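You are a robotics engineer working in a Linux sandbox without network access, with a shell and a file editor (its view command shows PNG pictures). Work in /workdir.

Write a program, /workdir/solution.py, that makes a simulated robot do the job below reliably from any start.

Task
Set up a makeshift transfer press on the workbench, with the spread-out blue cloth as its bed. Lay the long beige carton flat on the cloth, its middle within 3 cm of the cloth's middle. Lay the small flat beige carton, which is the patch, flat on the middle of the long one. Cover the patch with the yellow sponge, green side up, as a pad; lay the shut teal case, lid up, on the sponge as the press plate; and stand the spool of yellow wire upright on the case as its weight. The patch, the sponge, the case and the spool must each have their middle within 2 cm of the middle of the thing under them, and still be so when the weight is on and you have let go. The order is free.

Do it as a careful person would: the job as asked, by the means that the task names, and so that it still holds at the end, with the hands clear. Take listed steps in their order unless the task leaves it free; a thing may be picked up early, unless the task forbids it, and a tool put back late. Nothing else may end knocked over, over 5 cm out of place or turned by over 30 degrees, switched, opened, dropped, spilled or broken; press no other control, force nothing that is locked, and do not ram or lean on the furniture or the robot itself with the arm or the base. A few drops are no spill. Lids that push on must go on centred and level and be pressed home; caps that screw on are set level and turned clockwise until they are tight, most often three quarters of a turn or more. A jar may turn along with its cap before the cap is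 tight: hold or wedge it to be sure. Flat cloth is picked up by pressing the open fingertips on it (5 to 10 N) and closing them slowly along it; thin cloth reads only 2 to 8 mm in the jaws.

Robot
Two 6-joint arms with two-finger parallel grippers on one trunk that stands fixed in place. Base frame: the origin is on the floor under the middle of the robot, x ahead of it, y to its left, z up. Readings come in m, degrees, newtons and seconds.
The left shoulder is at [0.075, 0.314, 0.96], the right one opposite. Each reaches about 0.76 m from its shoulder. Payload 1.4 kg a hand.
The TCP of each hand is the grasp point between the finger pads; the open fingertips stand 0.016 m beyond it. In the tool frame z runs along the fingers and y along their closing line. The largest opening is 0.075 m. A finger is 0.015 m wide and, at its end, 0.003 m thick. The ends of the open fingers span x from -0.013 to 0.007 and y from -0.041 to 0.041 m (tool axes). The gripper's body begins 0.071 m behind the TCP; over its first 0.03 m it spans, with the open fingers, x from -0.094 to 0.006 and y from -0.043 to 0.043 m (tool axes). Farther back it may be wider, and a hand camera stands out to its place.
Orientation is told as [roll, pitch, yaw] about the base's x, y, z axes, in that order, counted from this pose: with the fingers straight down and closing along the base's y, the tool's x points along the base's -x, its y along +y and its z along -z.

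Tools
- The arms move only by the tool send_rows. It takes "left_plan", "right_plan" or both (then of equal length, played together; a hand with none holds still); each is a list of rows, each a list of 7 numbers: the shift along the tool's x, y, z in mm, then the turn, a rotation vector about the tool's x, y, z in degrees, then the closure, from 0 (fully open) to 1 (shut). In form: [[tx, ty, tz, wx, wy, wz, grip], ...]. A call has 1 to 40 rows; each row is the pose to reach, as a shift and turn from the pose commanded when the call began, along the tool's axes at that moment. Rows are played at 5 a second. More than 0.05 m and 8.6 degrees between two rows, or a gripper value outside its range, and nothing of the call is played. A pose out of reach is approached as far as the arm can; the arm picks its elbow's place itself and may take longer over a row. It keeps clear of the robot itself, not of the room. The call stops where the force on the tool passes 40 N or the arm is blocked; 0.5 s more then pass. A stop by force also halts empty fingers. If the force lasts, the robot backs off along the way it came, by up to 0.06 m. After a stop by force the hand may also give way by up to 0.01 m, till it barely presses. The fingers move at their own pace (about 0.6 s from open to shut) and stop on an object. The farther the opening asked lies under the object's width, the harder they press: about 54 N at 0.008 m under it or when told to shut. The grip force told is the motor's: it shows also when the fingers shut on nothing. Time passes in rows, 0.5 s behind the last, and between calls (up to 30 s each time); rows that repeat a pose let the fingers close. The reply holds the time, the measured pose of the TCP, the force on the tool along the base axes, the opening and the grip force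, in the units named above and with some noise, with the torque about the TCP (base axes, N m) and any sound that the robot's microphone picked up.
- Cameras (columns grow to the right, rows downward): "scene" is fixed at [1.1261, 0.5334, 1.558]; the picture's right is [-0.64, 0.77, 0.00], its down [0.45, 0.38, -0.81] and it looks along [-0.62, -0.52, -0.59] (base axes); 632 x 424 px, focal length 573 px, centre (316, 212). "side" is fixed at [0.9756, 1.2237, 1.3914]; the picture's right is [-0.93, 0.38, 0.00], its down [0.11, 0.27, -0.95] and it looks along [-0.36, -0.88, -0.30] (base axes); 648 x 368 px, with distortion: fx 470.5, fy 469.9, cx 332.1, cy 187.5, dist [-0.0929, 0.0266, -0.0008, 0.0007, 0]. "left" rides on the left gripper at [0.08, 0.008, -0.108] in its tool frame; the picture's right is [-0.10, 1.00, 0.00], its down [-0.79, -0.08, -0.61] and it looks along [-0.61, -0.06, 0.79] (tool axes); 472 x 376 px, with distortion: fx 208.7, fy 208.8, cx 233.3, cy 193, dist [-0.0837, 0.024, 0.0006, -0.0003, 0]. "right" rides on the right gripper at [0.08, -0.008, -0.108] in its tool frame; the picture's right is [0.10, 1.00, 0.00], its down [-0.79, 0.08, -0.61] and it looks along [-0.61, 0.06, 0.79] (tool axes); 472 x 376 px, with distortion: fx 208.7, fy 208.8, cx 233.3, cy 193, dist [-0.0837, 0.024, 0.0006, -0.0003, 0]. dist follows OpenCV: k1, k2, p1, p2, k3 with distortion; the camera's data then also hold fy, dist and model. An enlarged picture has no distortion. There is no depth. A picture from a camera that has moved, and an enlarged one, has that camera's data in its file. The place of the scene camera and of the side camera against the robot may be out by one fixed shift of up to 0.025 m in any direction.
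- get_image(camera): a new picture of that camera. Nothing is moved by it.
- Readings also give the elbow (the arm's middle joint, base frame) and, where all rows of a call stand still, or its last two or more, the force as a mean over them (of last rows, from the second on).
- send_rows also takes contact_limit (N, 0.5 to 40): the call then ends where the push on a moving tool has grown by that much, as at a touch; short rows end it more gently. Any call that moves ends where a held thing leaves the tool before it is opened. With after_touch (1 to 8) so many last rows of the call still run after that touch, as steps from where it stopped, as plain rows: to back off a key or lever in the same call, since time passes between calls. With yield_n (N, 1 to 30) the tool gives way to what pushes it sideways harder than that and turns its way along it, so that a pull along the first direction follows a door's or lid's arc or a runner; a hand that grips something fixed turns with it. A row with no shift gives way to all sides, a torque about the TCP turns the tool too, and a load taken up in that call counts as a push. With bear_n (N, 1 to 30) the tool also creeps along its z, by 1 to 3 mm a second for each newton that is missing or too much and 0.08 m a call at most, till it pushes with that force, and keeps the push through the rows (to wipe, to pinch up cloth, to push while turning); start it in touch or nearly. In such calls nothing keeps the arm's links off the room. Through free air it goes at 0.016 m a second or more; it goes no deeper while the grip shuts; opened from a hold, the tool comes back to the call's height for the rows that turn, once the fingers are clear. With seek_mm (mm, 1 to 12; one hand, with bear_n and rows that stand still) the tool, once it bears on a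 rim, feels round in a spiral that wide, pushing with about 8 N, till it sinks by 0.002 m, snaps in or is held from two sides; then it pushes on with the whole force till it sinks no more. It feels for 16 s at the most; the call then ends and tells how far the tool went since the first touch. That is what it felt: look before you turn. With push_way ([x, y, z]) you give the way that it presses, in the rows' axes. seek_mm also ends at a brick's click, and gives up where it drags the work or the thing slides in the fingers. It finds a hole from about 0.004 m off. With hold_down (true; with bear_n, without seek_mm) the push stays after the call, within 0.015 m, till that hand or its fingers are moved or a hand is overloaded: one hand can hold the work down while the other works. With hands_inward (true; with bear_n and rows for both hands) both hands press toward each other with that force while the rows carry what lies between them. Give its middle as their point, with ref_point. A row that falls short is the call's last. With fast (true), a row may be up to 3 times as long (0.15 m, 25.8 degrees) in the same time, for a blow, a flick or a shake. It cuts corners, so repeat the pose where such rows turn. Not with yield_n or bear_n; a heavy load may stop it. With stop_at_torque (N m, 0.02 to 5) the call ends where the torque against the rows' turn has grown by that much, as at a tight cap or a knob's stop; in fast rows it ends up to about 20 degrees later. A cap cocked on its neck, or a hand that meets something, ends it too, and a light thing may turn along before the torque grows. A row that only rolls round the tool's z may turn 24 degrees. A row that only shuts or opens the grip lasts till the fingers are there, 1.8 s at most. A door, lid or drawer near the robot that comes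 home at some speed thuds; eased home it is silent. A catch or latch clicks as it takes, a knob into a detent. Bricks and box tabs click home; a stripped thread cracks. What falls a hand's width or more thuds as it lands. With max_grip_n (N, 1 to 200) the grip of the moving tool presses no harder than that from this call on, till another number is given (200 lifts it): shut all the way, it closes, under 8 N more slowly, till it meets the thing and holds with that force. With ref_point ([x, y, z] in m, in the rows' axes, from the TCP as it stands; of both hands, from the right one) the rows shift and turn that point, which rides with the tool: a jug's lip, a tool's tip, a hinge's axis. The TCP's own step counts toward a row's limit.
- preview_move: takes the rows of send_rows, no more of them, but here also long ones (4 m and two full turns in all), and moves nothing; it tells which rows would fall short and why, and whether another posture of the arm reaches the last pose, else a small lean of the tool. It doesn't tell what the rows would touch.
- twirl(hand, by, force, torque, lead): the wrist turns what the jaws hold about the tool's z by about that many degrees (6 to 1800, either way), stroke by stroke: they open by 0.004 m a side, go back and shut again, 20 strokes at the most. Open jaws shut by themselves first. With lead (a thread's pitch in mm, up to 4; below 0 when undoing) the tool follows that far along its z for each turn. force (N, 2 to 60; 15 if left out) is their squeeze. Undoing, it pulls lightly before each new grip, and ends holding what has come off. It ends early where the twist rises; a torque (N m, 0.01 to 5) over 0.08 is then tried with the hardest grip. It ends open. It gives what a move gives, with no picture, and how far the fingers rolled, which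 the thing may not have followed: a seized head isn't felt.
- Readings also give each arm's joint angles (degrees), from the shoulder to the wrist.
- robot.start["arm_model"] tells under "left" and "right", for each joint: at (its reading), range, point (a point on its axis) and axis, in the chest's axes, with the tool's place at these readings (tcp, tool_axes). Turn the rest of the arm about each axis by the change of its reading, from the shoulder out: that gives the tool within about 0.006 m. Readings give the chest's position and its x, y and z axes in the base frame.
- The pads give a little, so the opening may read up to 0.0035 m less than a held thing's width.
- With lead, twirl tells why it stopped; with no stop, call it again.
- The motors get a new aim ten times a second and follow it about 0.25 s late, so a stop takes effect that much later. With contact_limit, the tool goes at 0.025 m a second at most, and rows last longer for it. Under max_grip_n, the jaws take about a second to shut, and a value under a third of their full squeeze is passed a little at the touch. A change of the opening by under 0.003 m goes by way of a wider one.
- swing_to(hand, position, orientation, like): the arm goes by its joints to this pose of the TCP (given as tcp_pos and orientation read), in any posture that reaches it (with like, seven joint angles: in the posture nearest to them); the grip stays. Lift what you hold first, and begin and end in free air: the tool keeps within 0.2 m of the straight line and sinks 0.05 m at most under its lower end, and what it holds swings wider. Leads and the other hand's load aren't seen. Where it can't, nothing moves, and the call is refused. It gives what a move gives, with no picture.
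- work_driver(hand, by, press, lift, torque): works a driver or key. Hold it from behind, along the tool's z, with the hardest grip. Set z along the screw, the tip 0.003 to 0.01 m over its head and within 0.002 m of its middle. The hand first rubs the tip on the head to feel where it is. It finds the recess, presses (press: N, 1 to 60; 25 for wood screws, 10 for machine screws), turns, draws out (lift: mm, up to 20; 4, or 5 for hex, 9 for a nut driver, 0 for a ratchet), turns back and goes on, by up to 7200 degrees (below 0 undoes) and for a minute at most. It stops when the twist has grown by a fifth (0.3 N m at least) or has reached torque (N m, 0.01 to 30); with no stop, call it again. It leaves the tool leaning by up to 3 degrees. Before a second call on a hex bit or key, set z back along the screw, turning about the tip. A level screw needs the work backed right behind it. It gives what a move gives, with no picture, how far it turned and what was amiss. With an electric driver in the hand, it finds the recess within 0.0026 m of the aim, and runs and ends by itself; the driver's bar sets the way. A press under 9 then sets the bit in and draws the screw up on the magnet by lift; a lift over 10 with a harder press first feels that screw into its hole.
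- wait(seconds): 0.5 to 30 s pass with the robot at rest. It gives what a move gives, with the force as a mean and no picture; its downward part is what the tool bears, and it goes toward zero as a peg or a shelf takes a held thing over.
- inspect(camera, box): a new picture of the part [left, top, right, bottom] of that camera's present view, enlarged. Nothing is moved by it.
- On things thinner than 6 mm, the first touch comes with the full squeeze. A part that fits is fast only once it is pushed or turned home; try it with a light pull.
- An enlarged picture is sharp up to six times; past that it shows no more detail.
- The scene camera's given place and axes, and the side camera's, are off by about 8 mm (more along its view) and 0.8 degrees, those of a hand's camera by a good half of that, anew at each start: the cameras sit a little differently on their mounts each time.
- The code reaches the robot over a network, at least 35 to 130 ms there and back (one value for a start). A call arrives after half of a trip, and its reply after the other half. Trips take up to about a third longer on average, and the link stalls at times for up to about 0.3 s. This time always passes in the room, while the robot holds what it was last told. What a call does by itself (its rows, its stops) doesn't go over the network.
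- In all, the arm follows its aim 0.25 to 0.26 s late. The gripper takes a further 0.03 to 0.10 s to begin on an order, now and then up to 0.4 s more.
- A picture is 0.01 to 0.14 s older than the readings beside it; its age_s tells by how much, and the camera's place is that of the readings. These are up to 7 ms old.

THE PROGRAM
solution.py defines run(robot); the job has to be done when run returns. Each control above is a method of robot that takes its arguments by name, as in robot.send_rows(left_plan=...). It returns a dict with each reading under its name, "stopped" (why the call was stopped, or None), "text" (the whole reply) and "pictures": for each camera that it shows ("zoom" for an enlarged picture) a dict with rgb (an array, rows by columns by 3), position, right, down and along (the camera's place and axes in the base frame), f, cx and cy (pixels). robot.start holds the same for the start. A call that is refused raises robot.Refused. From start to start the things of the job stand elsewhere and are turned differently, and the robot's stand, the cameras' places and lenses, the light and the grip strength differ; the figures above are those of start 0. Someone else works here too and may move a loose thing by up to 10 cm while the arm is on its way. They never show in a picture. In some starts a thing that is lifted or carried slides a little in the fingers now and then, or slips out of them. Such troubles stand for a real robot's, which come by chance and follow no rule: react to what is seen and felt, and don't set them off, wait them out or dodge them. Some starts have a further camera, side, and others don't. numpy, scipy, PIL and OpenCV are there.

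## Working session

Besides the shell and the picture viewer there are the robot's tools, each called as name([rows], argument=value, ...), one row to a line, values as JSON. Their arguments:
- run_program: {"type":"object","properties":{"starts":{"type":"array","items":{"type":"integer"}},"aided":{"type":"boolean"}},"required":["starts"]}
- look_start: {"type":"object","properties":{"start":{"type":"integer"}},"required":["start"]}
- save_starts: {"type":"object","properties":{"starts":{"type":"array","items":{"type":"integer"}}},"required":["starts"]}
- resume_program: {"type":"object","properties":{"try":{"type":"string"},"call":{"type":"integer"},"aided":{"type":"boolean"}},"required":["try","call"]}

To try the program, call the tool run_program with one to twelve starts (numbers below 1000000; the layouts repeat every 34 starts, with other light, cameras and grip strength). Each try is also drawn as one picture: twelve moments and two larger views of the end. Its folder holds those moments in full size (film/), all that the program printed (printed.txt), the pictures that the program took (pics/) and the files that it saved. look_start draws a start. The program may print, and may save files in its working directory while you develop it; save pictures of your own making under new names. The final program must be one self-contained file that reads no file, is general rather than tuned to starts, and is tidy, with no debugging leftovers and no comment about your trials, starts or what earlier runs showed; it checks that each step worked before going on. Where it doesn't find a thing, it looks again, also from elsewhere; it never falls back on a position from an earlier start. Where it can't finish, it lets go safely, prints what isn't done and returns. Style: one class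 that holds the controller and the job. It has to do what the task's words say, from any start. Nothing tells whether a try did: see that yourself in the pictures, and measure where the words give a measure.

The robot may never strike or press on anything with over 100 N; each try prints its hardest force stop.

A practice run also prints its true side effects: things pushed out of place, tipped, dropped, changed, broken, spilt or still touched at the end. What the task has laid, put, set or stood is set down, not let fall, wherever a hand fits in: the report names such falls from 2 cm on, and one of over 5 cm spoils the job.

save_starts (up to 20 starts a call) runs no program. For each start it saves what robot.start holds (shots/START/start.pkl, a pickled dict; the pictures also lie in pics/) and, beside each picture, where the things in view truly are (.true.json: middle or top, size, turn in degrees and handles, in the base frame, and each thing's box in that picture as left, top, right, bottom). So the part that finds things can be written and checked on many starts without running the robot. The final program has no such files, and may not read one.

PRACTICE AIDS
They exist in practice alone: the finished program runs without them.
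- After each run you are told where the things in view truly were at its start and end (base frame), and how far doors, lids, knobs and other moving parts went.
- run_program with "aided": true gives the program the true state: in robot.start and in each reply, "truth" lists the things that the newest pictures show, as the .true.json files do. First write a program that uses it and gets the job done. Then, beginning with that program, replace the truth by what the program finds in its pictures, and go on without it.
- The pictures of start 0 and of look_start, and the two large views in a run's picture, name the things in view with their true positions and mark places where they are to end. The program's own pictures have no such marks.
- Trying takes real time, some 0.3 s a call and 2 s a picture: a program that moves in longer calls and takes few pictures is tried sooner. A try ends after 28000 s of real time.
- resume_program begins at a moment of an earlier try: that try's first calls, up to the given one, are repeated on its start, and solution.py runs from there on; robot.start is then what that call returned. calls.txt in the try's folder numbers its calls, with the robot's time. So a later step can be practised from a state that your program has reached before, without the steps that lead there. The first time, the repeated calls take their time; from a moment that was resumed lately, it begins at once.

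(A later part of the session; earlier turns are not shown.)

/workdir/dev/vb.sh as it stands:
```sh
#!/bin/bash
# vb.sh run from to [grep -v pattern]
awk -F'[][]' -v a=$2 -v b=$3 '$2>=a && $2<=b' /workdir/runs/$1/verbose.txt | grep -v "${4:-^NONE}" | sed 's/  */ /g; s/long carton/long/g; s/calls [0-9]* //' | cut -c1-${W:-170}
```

run_program(starts=[2066,2067,2068,2069,2070,2071,2072,2073,2074,2075,2076,2077], aided=true)

```text
start 2066: the program ran to its end; ended at 284 s after 169 calls; force stops 0; side effects: none; picture: runs/073_start2066/film.png
truly, at the start (base frame, m): test leads carton middle [0.743, 0.038, 0.908], turned 90.0 degrees; microfibre cloth middle [0.474, -0.169, 0.903], its own corners [[0.654, -0.324, 0.903], [0.627, -0.001, 0.904], [0.305, -0.021, 0.903], [0.331, -0.343, 0.905]], 100% lying open; bits carton middle [0.629, 0.037, 0.906], turned 179.0 degrees; sponge middle [0.358, -0.431, 0.916]; teal bit case middle [0.45, 0.055, 0.908], turned 90.0 degrees; small yellow wire spool middle [0.691, -0.368, 0.92], turned -149.0 degrees; bit case lid middle [0.45, 0.055, 0.921], turned 90.0 degrees
truly, at the end (base frame, m): test leads carton middle [0.475, -0.173, 0.913], turned 41.0 degrees; microfibre cloth middle [0.475, -0.17, 0.903], its own corners [[0.654, -0.324, 0.903], [0.627, -0.002, 0.904], [0.305, -0.021, 0.903], [0.332, -0.343, 0.905]], 100% lying open; bits carton middle [0.479, -0.177, 0.927], turned -139.0 degrees; sponge middle [0.481, -0.176, 0.948]; teal bit case middle [0.483, -0.178, 0.972], turned 106.0 degrees; small yellow wire spool middle [0.485, -0.174, 1.01], turned -128.0 degrees; bit case lid middle [0.483, -0.177, 0.985], turned 106.0 degrees
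truly, parts that move: right steel bench drawer slides from 0 (shut) to 415 (open) mm: 0 at the start, 0 to 0 on the way, 0 at the end
Looking again: the left arm was stopped
The press is set up.

start 2067: the program ran to its end; ended at 302 s after 182 calls; force stops 0; side effects: none; picture: runs/073_start2067/film.png
truly, at the start (base frame, m): test leads carton middle [0.71, 0.146, 0.908], turned 90.0 degrees; microfibre cloth middle [0.524, -0.069, 0.903], its own corners [[0.704, -0.224, 0.903], [0.677, 0.099, 0.904], [0.355, 0.079, 0.903], [0.381, -0.243, 0.905]], 100% lying open; bits carton middle [0.539, 0.142, 0.906], turned 2.0 degrees; sponge middle [0.464, -0.389, 0.916]; teal bit case middle [0.467, 0.155, 0.908], turned 90.0 degrees; small yellow wire spool middle [0.652, -0.348, 0.92], turned 60.0 degrees; bit case lid middle [0.467, 0.155, 0.921], turned 90.0 degrees
truly, at the end (base frame, m): test leads carton middle [0.528, -0.07, 0.913], turned 60.0 degrees; microfibre cloth middle [0.524, -0.069, 0.903], its own corners [[0.704, -0.224, 0.903], [0.677, 0.099, 0.904], [0.355, 0.079, 0.903], [0.381, -0.243, 0.905]], 100% lying open; bits carton middle [0.531, -0.072, 0.927], turned -35.0 degrees; sponge middle [0.532, -0.07, 0.948]; teal bit case middle [0.529, -0.069, 0.972], turned 55.0 degrees; small yellow wire spool middle [0.533, -0.064, 1.01], turned 94.0 degrees; bit case lid middle [0.529, -0.069, 0.985], turned 55.0 degrees
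truly, parts that move: right steel bench drawer slides from 0 (shut) to 415 (open) mm: 0 at the start, 0 to 0 on the way, 0 at the end
The press is set up.

start 2068: the program ran to its end; ended at 322 s after 191 calls; force stops 0; side effects: none; picture: runs/073_start2068/film.png
truly, at the start (base frame, m): test leads carton middle [0.705, 0.157, 0.908], turned 90.0 degrees; microfibre cloth middle [0.524, -0.069, 0.903], its own corners [[0.704, -0.224, 0.903], [0.677, 0.099, 0.904], [0.355, 0.079, 0.903], [0.381, -0.243, 0.905]], 100% lying open; bits carton middle [0.571, 0.162, 0.906], turned -25.0 degrees; sponge middle [0.572, -0.295, 0.916]; teal bit case middle [0.497, 0.155, 0.908], turned 90.0 degrees; small yellow wire spool middle [0.788, -0.322, 0.92], turned -158.0 degrees; bit case lid middle [0.497, 0.155, 0.921], turned 90.0 degrees
truly, at the end (base frame, m): test leads carton middle [0.541, -0.063, 0.913], turned 53.0 degrees; microfibre cloth middle [0.524, -0.069, 0.903], its own corners [[0.704, -0.224, 0.903], [0.677, 0.099, 0.904], [0.355, 0.079, 0.903], [0.381, -0.243, 0.905]], 100% lying open; bits carton middle [0.544, -0.065, 0.927], turned -36.0 degrees; sponge middle [0.547, -0.062, 0.948]; teal bit case middle [0.549, -0.066, 0.972], turned 54.0 degrees; small yellow wire spool middle [0.547, -0.063, 1.01], turned -126.0 degrees; bit case lid middle [0.549, -0.066, 0.985], turned 54.0 degrees
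truly, parts that move: right steel bench drawer slides from 0 (shut) to 415 (open) mm: 0 at the start, 0 to 0 on the way, 0 at the end
The press is set up.

start 2069: the program ran to its end; ended at 327 s after 196 calls; force stops 0; side effects: none; picture: runs/073_start2069/film.png
truly, at the start (base frame, m): test leads carton middle [0.816, 0.13, 0.908], turned 90.0 degrees; microfibre cloth middle [0.574, -0.119, 0.903], its own corners [[0.754, -0.274, 0.903], [0.727, 0.049, 0.904], [0.405, 0.029, 0.903], [0.431, -0.293, 0.905]], 100% lying open; bits carton middle [0.655, 0.089, 0.906], turned -134.0 degrees; sponge middle [0.498, -0.405, 0.916]; teal bit case middle [0.476, 0.105, 0.908], turned 90.0 degrees; small yellow wire spool middle [0.618, -0.42, 0.92], turned -158.0 degrees; bit case lid middle [0.476, 0.105, 0.921], turned 90.0 degrees
truly, at the end (base frame, m): test leads carton middle [0.572, -0.119, 0.913], turned 53.0 degrees; microfibre cloth middle [0.575, -0.119, 0.903], its own corners [[0.754, -0.274, 0.903], [0.727, 0.049, 0.904], [0.405, 0.029, 0.903], [0.431, -0.293, 0.905]], 100% lying open; bits carton middle [0.57, -0.121, 0.927], turned -128.0 degrees; sponge middle [0.57, -0.118, 0.948]; teal bit case middle [0.573, -0.122, 0.972], turned 109.0 degrees; small yellow wire spool middle [0.571, -0.118, 1.01], turned -107.0 degrees; bit case lid middle [0.573, -0.122, 0.985], turned 109.0 degrees
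truly, parts that move: right steel bench drawer slides from 0 (shut) to 415 (open) mm: 0 at the start, 0 to 0 on the way, 0 at the end
The press is set up.

start 2070: the program ran to its end; ended at 327 s after 192 calls; force stops 0; side effects: none; picture: runs/073_start2070/film.png
truly, at the start (base frame, m): test leads carton middle [0.594, 0.376, 0.908], turned 135.0 degrees; microfibre cloth middle [0.526, -0.067, 0.903], its own corners [[0.762, -0.049, 0.903], [0.515, 0.16, 0.904], [0.301, -0.082, 0.903], [0.547, -0.291, 0.905]], 100% lying open; bits carton middle [0.421, 0.134, 0.906], turned 22.0 degrees; sponge middle [0.67, -0.231, 0.916]; teal bit case middle [0.366, 0.091, 0.908], turned 135.0 degrees; small yellow wire spool middle [0.832, -0.235, 0.92], turned -100.0 degrees; bit case lid middle [0.366, 0.091, 0.921], turned 135.0 degrees
truly, at the end (base frame, m): test leads carton middle [0.523, -0.062, 0.913], turned 49.0 degrees; microfibre cloth middle [0.526, -0.067, 0.903], its own corners [[0.762, -0.049, 0.903], [0.515, 0.16, 0.904], [0.301, -0.082, 0.903], [0.547, -0.291, 0.905]], 100% lying open; bits carton middle [0.525, -0.063, 0.927], turned 29.0 degrees; sponge middle [0.527, -0.061, 0.948]; teal bit case middle [0.528, -0.064, 0.972], turned 119.0 degrees; small yellow wire spool middle [0.526, -0.062, 1.01], turned -74.0 degrees; bit case lid middle [0.528, -0.064, 0.985], turned 119.0 degrees
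truly, parts that move: right steel bench drawer slides from 0 (shut) to 415 (open) mm: 0 at the start, 0 to 0 on the way, 0 at the end; parts scale tare button slides from 0 (shut) to 2 (open) mm: -0 at the start, -0 to -0 on the way, -0 at the end
The press is set up.

start 2071: the program ran to its end; ended at 248 s after 154 calls; force stops 0; side effects: none; picture: runs/073_start2071/film.png
truly, at the start (base frame, m): test leads carton middle [0.735, 0.156, 0.908], turned 90.0 degrees; microfibre cloth middle [0.474, -0.069, 0.903], its own corners [[0.654, -0.224, 0.903], [0.627, 0.099, 0.904], [0.305, 0.079, 0.903], [0.331, -0.243, 0.905]], 100% lying open; bits carton middle [0.5, 0.131, 0.906], turned -86.0 degrees; sponge middle [0.504, -0.364, 0.916]; teal bit case middle [0.416, 0.155, 0.908], turned 90.0 degrees; small yellow wire spool middle [0.725, -0.258, 0.92], turned -58.0 degrees; bit case lid middle [0.416, 0.155, 0.921], turned 90.0 degrees
truly, at the end (base frame, m): test leads carton middle [0.475, -0.066, 0.913], turned 54.0 degrees; microfibre cloth middle [0.474, -0.069, 0.903], its own corners [[0.654, -0.224, 0.903], [0.627, 0.099, 0.904], [0.305, 0.079, 0.903], [0.331, -0.243, 0.905]], 100% lying open; bits carton middle [0.472, -0.064, 0.927], turned -131.0 degrees; sponge middle [0.472, -0.062, 0.948]; teal bit case middle [0.473, -0.065, 0.972], turned 50.0 degrees; small yellow wire spool middle [0.471, -0.063, 1.01], turned -25.0 degrees; bit case lid middle [0.473, -0.065, 0.985], turned 50.0 degrees
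truly, parts that move: right steel bench drawer slides from 0 (shut) to 415 (open) mm: 0 at the start, 0 to 0 on the way, 0 at the end
The press is set up.

start 2072: the program ran to its end; ended at 293 s after 176 calls; force stops 0; side effects: none; picture: runs/073_start2072/film.png
truly, at the start (base frame, m): test leads carton middle [0.666, 0.16, 0.908], turned 90.0 degrees; microfibre cloth middle [0.474, -0.069, 0.903], its own corners [[0.654, -0.224, 0.903], [0.627, 0.099, 0.904], [0.305, 0.079, 0.903], [0.331, -0.243, 0.905]], 100% lying open; bits carton middle [0.526, 0.143, 0.906], turned -80.0 degrees; sponge middle [0.361, -0.336, 0.916]; teal bit case middle [0.389, 0.155, 0.908], turned 90.0 degrees; small yellow wire spool middle [0.694, -0.262, 0.92], turned 159.0 degrees; bit case lid middle [0.389, 0.155, 0.921], turned 90.0 degrees; right steel bench drawer middle [0.721, 0.016, 0.778], slid to 0.0 (shut 0.0, open 0.415)
truly, at the end (base frame, m): test leads carton middle [0.479, -0.073, 0.913], turned 49.0 degrees; microfibre cloth middle [0.475, -0.07, 0.903], its own corners [[0.654, -0.224, 0.903], [0.627, 0.099, 0.904], [0.305, 0.079, 0.903], [0.332, -0.243, 0.905]], 100% lying open; bits carton middle [0.482, -0.074, 0.927], turned -64.0 degrees; sponge middle [0.483, -0.073, 0.949]; teal bit case middle [0.48, -0.074, 0.972], turned 47.0 degrees; small yellow wire spool middle [0.481, -0.071, 1.01], turned 178.0 degrees; bit case lid middle [0.48, -0.074, 0.985], turned 47.0 degrees
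truly, parts that move: right steel bench drawer slides from 0 (shut) to 415 (open) mm: 0 at the start, 0 to 0 on the way, 0 at the end
Looking again: the long carton is not where it was
The press is set up.

start 2073: the program ran to its end; ended at 316 s after 189 calls; force stops 0; side effects: none; picture: runs/073_start2073/film.png
truly, at the start (base frame, m): test leads carton middle [0.732, 0.135, 0.908], turned 90.0 degrees; microfibre cloth middle [0.474, -0.069, 0.903], its own corners [[0.654, -0.224, 0.903], [0.627, 0.099, 0.904], [0.305, 0.079, 0.903], [0.331, -0.243, 0.905]], 100% lying open; bits carton middle [0.564, 0.131, 0.906], turned 52.0 degrees; sponge middle [0.609, -0.389, 0.916]; teal bit case middle [0.486, 0.155, 0.908], turned 90.0 degrees; small yellow wire spool middle [0.75, -0.253, 0.92], turned 157.0 degrees; bit case lid middle [0.486, 0.155, 0.921], turned 90.0 degrees; right steel bench drawer middle [0.721, 0.016, 0.778], slid to 0.0 (shut 0.0, open 0.415)
truly, at the end (base frame, m): test leads carton middle [0.475, -0.073, 0.913], turned 47.0 degrees; microfibre cloth middle [0.474, -0.069, 0.903], its own corners [[0.654, -0.224, 0.903], [0.627, 0.099, 0.904], [0.305, 0.079, 0.903], [0.331, -0.243, 0.905]], 100% lying open; bits carton middle [0.476, -0.073, 0.927], turned 48.0 degrees; sponge middle [0.475, -0.069, 0.948]; teal bit case middle [0.478, -0.073, 0.972], turned 48.0 degrees; small yellow wire spool middle [0.475, -0.071, 1.01], turned -172.0 degrees; bit case lid middle [0.478, -0.073, 0.985], turned 48.0 degrees
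truly, parts that move: right steel bench drawer slides from 0 (shut) to 415 (open) mm: 0 at the start, 0 to 0 on the way, 0 at the end
Looking again: the spool slipped out of the fingers
The press is set up.

start 2074: the program ran to its end; ended at 408 s after 224 calls; force stops 0; side effects: none; picture: runs/073_start2074/film.png
truly, at the start (base frame, m): test leads carton middle [0.544, 0.354, 0.908], turned 135.0 degrees; microfibre cloth middle [0.526, 0.004, 0.903], its own corners [[0.762, 0.021, 0.903], [0.515, 0.231, 0.904], [0.301, -0.011, 0.903], [0.547, -0.22, 0.905]], 100% lying open; bits carton middle [0.379, 0.232, 0.906], turned 50.0 degrees; sponge middle [0.788, -0.185, 0.916]; teal bit case middle [0.327, 0.122, 0.908], turned 135.0 degrees; small yellow wire spool middle [0.672, -0.164, 0.92], turned -128.0 degrees; bit case lid middle [0.327, 0.122, 0.921], turned 135.0 degrees
truly, at the end (base frame, m): test leads carton middle [0.522, 0.019, 0.913], turned 56.0 degrees; microfibre cloth middle [0.526, 0.004, 0.903], its own corners [[0.762, 0.021, 0.903], [0.515, 0.231, 0.904], [0.301, -0.011, 0.903], [0.547, -0.22, 0.905]], 100% lying open; bits carton middle [0.521, 0.02, 0.927], turned 59.0 degrees; sponge middle [0.518, 0.022, 0.948]; teal bit case middle [0.52, 0.02, 0.972], turned 127.0 degrees; small yellow wire spool middle [0.524, 0.023, 1.01], turned -99.0 degrees; bit case lid middle [0.52, 0.02, 0.985], turned 127.0 degrees
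truly, parts that move: right steel bench drawer slides from 0 (shut) to 415 (open) mm: 0 at the start, 0 to 0 on the way, 0 at the end; parts scale tare button slides from 0 (shut) to 2 (open) mm: -0 at the start, -0 to -0 on the way, -0 at the end
Looking again: the long carton is not where it was
Looking again: the sponge lies otherwise than thought
The press is set up.

start 2075: the program ran to its end; ended at 285 s after 168 calls; force stops 0; side effects: none; picture: runs/073_start2075/film.png
truly, at the start (base frame, m): test leads carton middle [0.741, 0.067, 0.908], turned 90.0 degrees; microfibre cloth middle [0.474, -0.069, 0.903], its own corners [[0.654, -0.224, 0.903], [0.627, 0.099, 0.904], [0.305, 0.079, 0.903], [0.331, -0.243, 0.905]], 100% lying open; bits carton middle [0.556, 0.14, 0.906], turned -70.0 degrees; sponge middle [0.481, -0.404, 0.916]; teal bit case middle [0.445, 0.155, 0.908], turned 90.0 degrees; small yellow wire spool middle [0.73, -0.289, 0.92], turned -61.0 degrees; bit case lid middle [0.445, 0.155, 0.921], turned 90.0 degrees; right steel bench drawer middle [0.721, 0.016, 0.778], slid to 0.0 (shut 0.0, open 0.415)
truly, at the end (base frame, m): test leads carton middle [0.471, -0.061, 0.913], turned 53.0 degrees; microfibre cloth middle [0.474, -0.069, 0.903], its own corners [[0.654, -0.223, 0.903], [0.627, 0.099, 0.904], [0.305, 0.079, 0.903], [0.331, -0.243, 0.905]], 100% lying open; bits carton middle [0.47, -0.063, 0.927], turned -129.0 degrees; sponge middle [0.472, -0.061, 0.948]; teal bit case middle [0.47, -0.065, 0.972], turned 51.0 degrees; small yellow wire spool middle [0.472, -0.064, 1.01], turned -35.0 degrees; bit case lid middle [0.47, -0.065, 0.985], turned 51.0 degrees
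truly, parts that move: right steel bench drawer slides from 0 (shut) to 415 (open) mm: 0 at the start, 0 to 0 on the way, 0 at the end
The press is set up.

start 2076: the program ran to its end; ended at 338 s after 197 calls; force stops 0; side effects: none; picture: runs/073_start2076/film.png
truly, at the start (base frame, m): test leads carton middle [0.685, 0.03, 0.908], turned 90.0 degrees; microfibre cloth middle [0.474, -0.169, 0.903], its own corners [[0.654, -0.324, 0.903], [0.627, -0.001, 0.904], [0.305, -0.021, 0.903], [0.331, -0.343, 0.905]], 100% lying open; bits carton middle [0.559, 0.043, 0.906], turned 20.0 degrees; sponge middle [0.405, -0.496, 0.916]; teal bit case middle [0.463, 0.055, 0.908], turned 90.0 degrees; small yellow wire spool middle [0.717, -0.323, 0.92], turned 107.0 degrees; bit case lid middle [0.463, 0.055, 0.921], turned 90.0 degrees
truly, at the end (base frame, m): test leads carton middle [0.481, -0.173, 0.913], turned 42.0 degrees; microfibre cloth middle [0.475, -0.17, 0.903], its own corners [[0.654, -0.324, 0.903], [0.627, -0.002, 0.904], [0.306, -0.022, 0.903], [0.332, -0.343, 0.905]], 100% lying open; bits carton middle [0.477, -0.169, 0.927], turned 43.0 degrees; sponge middle [0.48, -0.166, 0.948]; teal bit case middle [0.482, -0.167, 0.972], turned 108.0 degrees; small yellow wire spool middle [0.476, -0.165, 1.01], turned 126.0 degrees; bit case lid middle [0.482, -0.167, 0.985], turned 108.0 degrees
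truly, parts that move: right steel bench drawer slides from 0 (shut) to 415 (open) mm: 0 at the start, 0 to 0 on the way, 0 at the end
Looking again: the fingers did not get a good hold of the patch
The press is set up.

start 2077: the program ran to its end; ended at 360 s after 233 calls; force stops 0; side effects: none; picture: runs/073_start2077/film.png
truly, at the start (base frame, m): test leads carton middle [0.698, 0.131, 0.908], turned 90.0 degrees; microfibre cloth middle [0.474, -0.069, 0.903], its own corners [[0.654, -0.224, 0.903], [0.627, 0.099, 0.904], [0.305, 0.079, 0.903], [0.331, -0.243, 0.905]], 100% lying open; bits carton middle [0.546, 0.199, 0.906], turned 96.0 degrees; sponge middle [0.418, -0.368, 0.916]; teal bit case middle [0.423, 0.155, 0.908], turned 90.0 degrees; small yellow wire spool middle [0.701, -0.38, 0.92], turned -52.0 degrees; bit case lid middle [0.423, 0.155, 0.921], turned 90.0 degrees; right steel bench drawer middle [0.721, 0.016, 0.778], slid to 0.0 (shut 0.0, open 0.415)
truly, at the end (base frame, m): test leads carton middle [0.48, -0.068, 0.913], turned 49.0 degrees; microfibre cloth middle [0.486, -0.079, 0.903], its own corners [[0.664, -0.232, 0.903], [0.635, 0.09, 0.904], [0.319, 0.07, 0.903], [0.342, -0.249, 0.905]], 100% lying open; bits carton middle [0.484, -0.072, 0.927], turned 50.0 degrees; sponge middle [0.483, -0.07, 0.948]; teal bit case middle [0.485, -0.073, 0.972], turned 50.0 degrees; small yellow wire spool middle [0.484, -0.069, 1.01], turned -15.0 degrees; bit case lid middle [0.485, -0.073, 0.985], turned 50.0 degrees
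truly, parts that move: right steel bench drawer slides from 0 (shut) to 415 (open) mm: 0 at the start, 0 to 0 on the way, 0 at the end
Looking again: the left arm was stopped
Looking again: the patch slipped out of the fingers
Looking again: the case cannot be set on the pile as it is held
The press is set up.
```

```bash
cd /workdir/dev; for r in 073_start2066 073_start2077; do echo $r; grep -n "!!\|RAISED" ../runs/$r/verbose.txt | cut -c1-260; done; grep -n "STOP" ../runs/073_start2066/verbose.txt | cut -c1-220 | head -20
```

```text
073_start2066
39:[44]    !! send_rows None ['clock: 75.4', "left hand out of reach, approached as far as the arm can: row 1 (row 1: the arm can't take that pose from this posture; short by 0.0 m and 3.0 degrees)", "left joints allow a turn about the tool's z of: [120.0, -12
40:[45] set_grip RAISED Setback('the left arm was stopped')
41:[45] put RAISED Setback('the left arm was stopped')
42:[45] move RAISED Setback('the left arm was stopped')
073_start2077
37:[45]    !! send_rows None ['clock: 72.5', "left hand out of reach, approached as far as the arm can: row 1 (row 1: the arm can't take that pose from this posture; short by 0.0 m and 6.0 degrees)", "left joints allow a turn about the tool's z of: [120.0, -12
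38:[46] set_grip RAISED Setback('the left arm was stopped')
39:[46] put RAISED Setback('the left arm was stopped')
40:[46] move RAISED Setback('the left arm was stopped')
62:[62]    !! send_rows stopped in row 5 (left hand): the held thing left the tool; the commanded pose is now the measured one ['clock: 99.5', "left joints allow a turn about the tool's z of: [120.0, -110.0]", 'stopped in row 5 (left hand): the held thing left
70:[63] glide RAISED Setback('the patch slipped out of the fingers')
71:[63] pick RAISED Setback('the patch slipped out of the fingers')
72:[63] move RAISED Setback('the patch slipped out of the fingers')
189:[161] put RAISED Setback('the case cannot be set on the pile as it is held')
190:[161] move RAISED Setback('the case cannot be set on the pile as it is held')
```

View /workdir/runs/073_start2077/film.png

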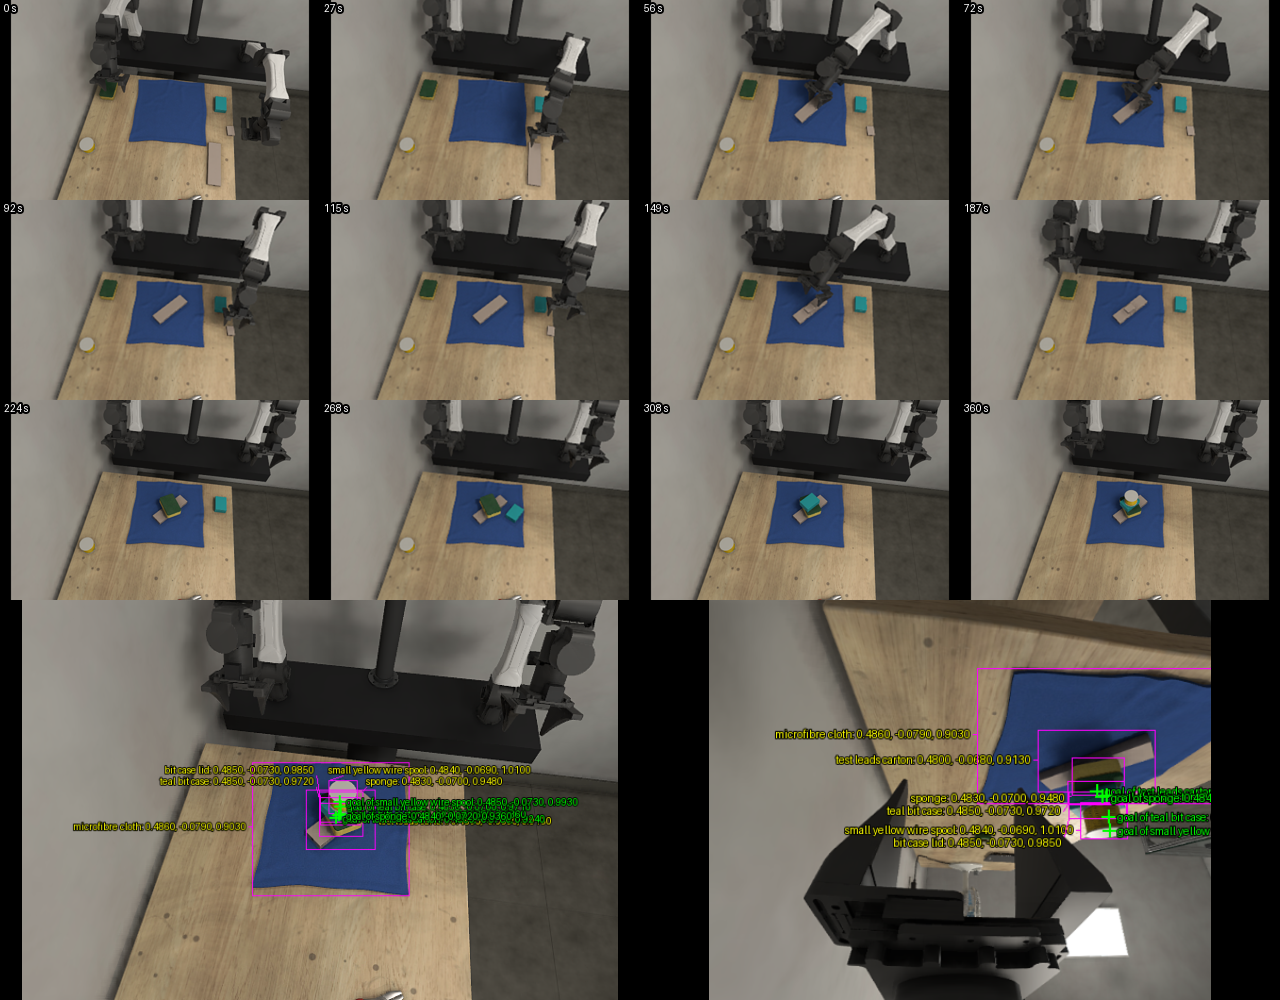

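```bash
cd /workdir/dev; W=330 ./vb.sh 073_start2077 28 52; echo; W=200 ./vb.sh 073_start2066 30 50; sed -n 40,50p ../runs/073_start2077/calls.txt | cut -c1-300
```

```text
[28] glide left [678.2 139. 919.1] y179 t46.0 miss [-0. 0.2 0.5] slack 15 F [1.9, -0.9, -0.2] gap 0.0749
[29] grip left (1.0, 30) 0.0489 28.7
[30] glide left [670.8 141.7 955.5] y178 t46.0 miss [-3.7 0.4 -5.6] slack 9 F [-15.5, 5.5, -4.9] gap 0.0489
[30] == put ['left', True] clock 49.5 real 64
[31] travel left [458.4 -50. 960.6] y139 t46.0 miss [ -0.2 1.7 -10.6] slack 97 F [2.6, -2.0, -1.3] gap 0.0485
[33] look left False err [ -0.4 14.2 -13.4] [-0.4 3.5 0.5] {}
[33] held long 0.59 [-3.5 0.3 26.1] [474.2 -61.8 934. ] y-41 t0.9 TRUE [477. -62. 931.] y140 t9
[37] glide left [457.9 -49.9 935.7] y139 t46.0 miss [ 0.9 -1.9 3.6] slack 109 F [3.1, -1.4, 2.8] gap 0.0485
[39] look left False err [ -0.4 14.2 -13.4] [-0.4 3.5 0.5] {}
[39] held long 0.6 [-3.5 0.3 26.4] [475.2 -65.9 923.5] y-41 t0.7 TRUE [477. -67. 921.] y140 t7
[43] glide left [457.7 -49.8 929.8] y139 t46.0 miss [ 0.4 -1.7 3.5] slack 112 F [-3.7, 3.1, 2.3] gap 0.0485
[44] glide left [457.7 -49.8 919.8] y139 t46.0 miss [ 3.1 -2.3 7.8] slack 116 F [-1.5, 1.0, 6.6] gap 0.0485
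[45] !! send_rows None ['clock: 72.5', "left hand out of reach, approached as far as the arm can: row 1 (row 1: the arm can't take that pose from this posture; short by 0.0 m and 6.0 degrees)", "left joints allow a turn about the tool's z of: [120.0, -120.0]"]
[46] set_grip RAISED Setback('the left arm was stopped')
[46] put RAISED Setback('the left arm was stopped')
[46] move RAISED Setback('the left arm was stopped')
[46] grip left (0.0,) 0.0749 0.0
[47] glide left [461.3 -52.6 989.9] y138 t47.8 miss [ 0.2 -0.7 -4. ] slack 86 F [0.4, 0.6, -3.9] gap 0.0749
[48] travel left [ 310. 298.9 1080. ] y180 t28.0 miss [-1.9 0.4 2.8] slack 30 F [0.4, -1.1, -2.5] gap 0.0749
[52] survey [487.6 -73.1] [0.486, -0.079, 0.903] ['long']
[52] spool [ 698.1 -381.2 900. ] y0 t0.0 TRUE [ 701. -380. 920.] y38 t0
[52] patch [544.9 208.1 900. ] y6 t0.0 TRUE [546. 199. 906.] y186 t0
[52] sponge [ 413.5 -366. 900. ] y-1 t0.0 TRUE [ 418. -368. 916.] y90 tNone
[52] case [420.4 164.3 900. ] y-1 t0.0 TRUE [423. 155. 908.] y180 t0
[52] long [478.4 -64.6 906. ] y-41 t0.0 TRUE [481. -69. 913.] y139 t0
[52] == move ['patch'] clock 81.0 real 165
[52] == pick ['patch'] clock 81.0 real 165
[52] grip left (0.0, 10) 0.0749 0.1

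[32] glide left [664.3 47.4 954. ] y175 t56.1 miss [-2.2 1.2 0.3] slack 9 F [-5.0, 2.4, -2.9] gap 0.049
[32] == put ['left', True] clock 55.7 real 78
[33] travel left [ 422.1 -126.3 959.7] y130 t56.1 miss [-2.2 -0.9 2.3] slack 106 F [-0.8, 0.6, 1.1] gap 0.0485
[35] look left False err [-12.7 6.2 -7.9] [ 0.3 2.1 -0.4] {}
[35] held long 0.99 [-18.9 -0.3 55.9] [ 456.2 -170.8 946.4] y-50 t0.1 TRUE [ 471. -170. 945.] y131 t5
[36] glide left [ 422.4 -126.1 935.5] y130 t56.1 miss [0.5 0. 1. ] slack 116 F [-1.8, 2.0, 0.4] gap 0.0485
[38] look left False err [-12.7 6.2 -7.9] [ 0.3 2.1 -0.4] {}
[38] held long 1.0 [-19.1 -0.5 56.2] [ 459.9 -170.1 920.8] y-50 t0.3 TRUE [ 473. -170. 919.] y131 t5
[42] glide left [ 422.2 -125.7 929.5] y130 t56.1 miss [ 1.1 -1.2 3.4] slack 118 F [-3.1, 3.4, 1.4] gap 0.0485
[43] glide left [ 422.2 -125.7 919.5] y130 t56.1 miss [ 2.6 -4.1 10.4] slack 122 F [-1.2, 1.2, 3.3] gap 0.0485
[44] !! send_rows None ['clock: 75.4', "left hand out of reach, approached as far as the arm can: row 1 (row 1: the arm can't take that pose from this posture; short by 0.0 m and 3.0 degrees)", "left 
[45] set_grip RAISED Setback('the left arm was stopped')
[45] put RAISED Setback('the left arm was stopped')
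[45] move RAISED Setback('the left arm was stopped')
[45] grip left (0.0,) 0.0747 0.1
[46] glide left [ 425.1 -130.2 991.3] y131 t58.0 miss [ 0.2 0. -3.5] slack 96 F [4.3, -2.0, -1.6] gap 0.0747
[47] travel left [ 310. 300.9 1080. ] y-180 t28.0 miss [-1.1 0.5 2.2] slack 31 F [1.0, -1.0, -1.4] gap 0.0747
[49] survey [ 461.3 -170.1] [0.475, -0.17, 0.903] ['long']
[49] case [430.8 57.2 900. ] y0 t0.0 TRUE [450. 55. 908.] y180 t0
[49] spool [ 682.3 -373.6 900. ] y41 t0.0 TRUE [ 691. -368. 920.] y-59 t0
[49] sponge [ 346.4 -437.4 900. ] y0 t0.0 TRUE [ 358. -431. 916.] y90 tNone
[49] patch [612.5 40.5 900. ] y88 t0.0 TRUE [627. 37. 906.] y266 t0
[49] long [ 463.5 -176.4 906. ] y-48 t0.0 TRUE [ 476. -173. 913.] y131 t0
[49] == move ['patch'] clock 84.3 real 136
[49] == pick ['patch'] clock 84.3 real 136
[49] grip left (0.0, 10) 0.0747 0.0
[50] travel left [587.4 80.4 997.9] y112 t52.0 miss [0.8 0.2 0.6] slack 9 F [8.2, -1.6, 2.1] gap 0.0747
40 65.0 s send_rows
41 66.6 s send_rows
42 68.0 s send_rows
43 69.1 s send_rows
44 70.9 s send_rows
45 72.5 s send_rows
46 73.3 s swing_to
47 75.7 s send_rows
48 81.0 s send_rows
49 81.1 s get_image
50 81.2 s inspect
```

```bash
cd /workdir/dev; cat mkheld.py; ls held | wc -l; ls ../runs/073_start2077; python - <<'E'
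import glob,re,numpy as np
rows=[]
for f in sorted(glob.glob('/workdir/runs/0[4-7]*/verbose.txt')):
    t=open(f).read()
    m=re.findall(r'held long carton (\S+) \[.*?\] \[.*?\] y\S+ t(\S+) TRUE \[.*?\] y\S+ t(\d+)',t)
    c=re.findall(r'survey \[.*?\] \[(\S+), (\S+), \S+\]',t)
    d=np.linalg.norm(np.array(c[-1],float)-np.array(c[0],float))*1000 if c else np.nan
    if m: rows.append((f.split('/')[3],max(int(x[2]) for x in m),m[0][0],m[0][1],d))
T=np.array([r[1] for r in rows]); print(len(T),np.bincount(T))
for r in rows:
    if r[1]>=5 or r[4]>5: print(r[0],'tilt',r[1],'found',r[2],'est',r[3],'cloth %.0f'%r[4])
E
```

```text
from tv import *
out=[]
for run in sorted(sum((glob.glob('/workdir/runs/'+a+'*') for a in sys.argv[1:]),[])):
    start,log=pickle.load(open(run+'/log.pkl','rb'))
    st={k:v for k,v in start.items() if k!='truth'}; st['pictures']={k:v for k,v in st['pictures'].items() if k!='side'}
    L=[(n,b,args,pic,truth,a) for kind,n,b,args,pic,truth,a in log if kind=='look' and truth and b['held']]
    pickle.dump((st,L),open('/workdir/dev/held/'+run.split('/')[-1]+'.pkl','wb'))
167
calls.txt
film
film.png
log.pkl
pics
printed.txt
solution.py
verbose.txt
133 [ 4 70 28 13  8  6  1  0  0  2  1]
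043_start1006 tilt 9 found 0.57 est 0.5 cloth 0
043_start1024 tilt 3 found 0.84 est 0.4 cloth 35
047_start316 tilt 5 found 0.63 est 0.3 cloth 1
058_start2013 tilt 5 found 0.62 est 0.8 cloth 1
061_start2026 tilt 2 found 0.85 est 1.1 cloth 5
063_start2037 tilt 5 found 0.64 est 0.7 cloth 0
064_start2051 tilt 5 found 0.49 est 1.2 cloth 1
064_start2053 tilt 5 found 0.64 est 0.9 cloth 1
073_start2066 tilt 5 found 0.99 est 0.1 cloth 1
073_start2072 tilt 6 found 0.44 est 0.7 cloth 1
073_start2076 tilt 10 found 0.62 est 0.1 cloth 1
073_start2077 tilt 9 found 0.59 est 0.9 cloth 16
```

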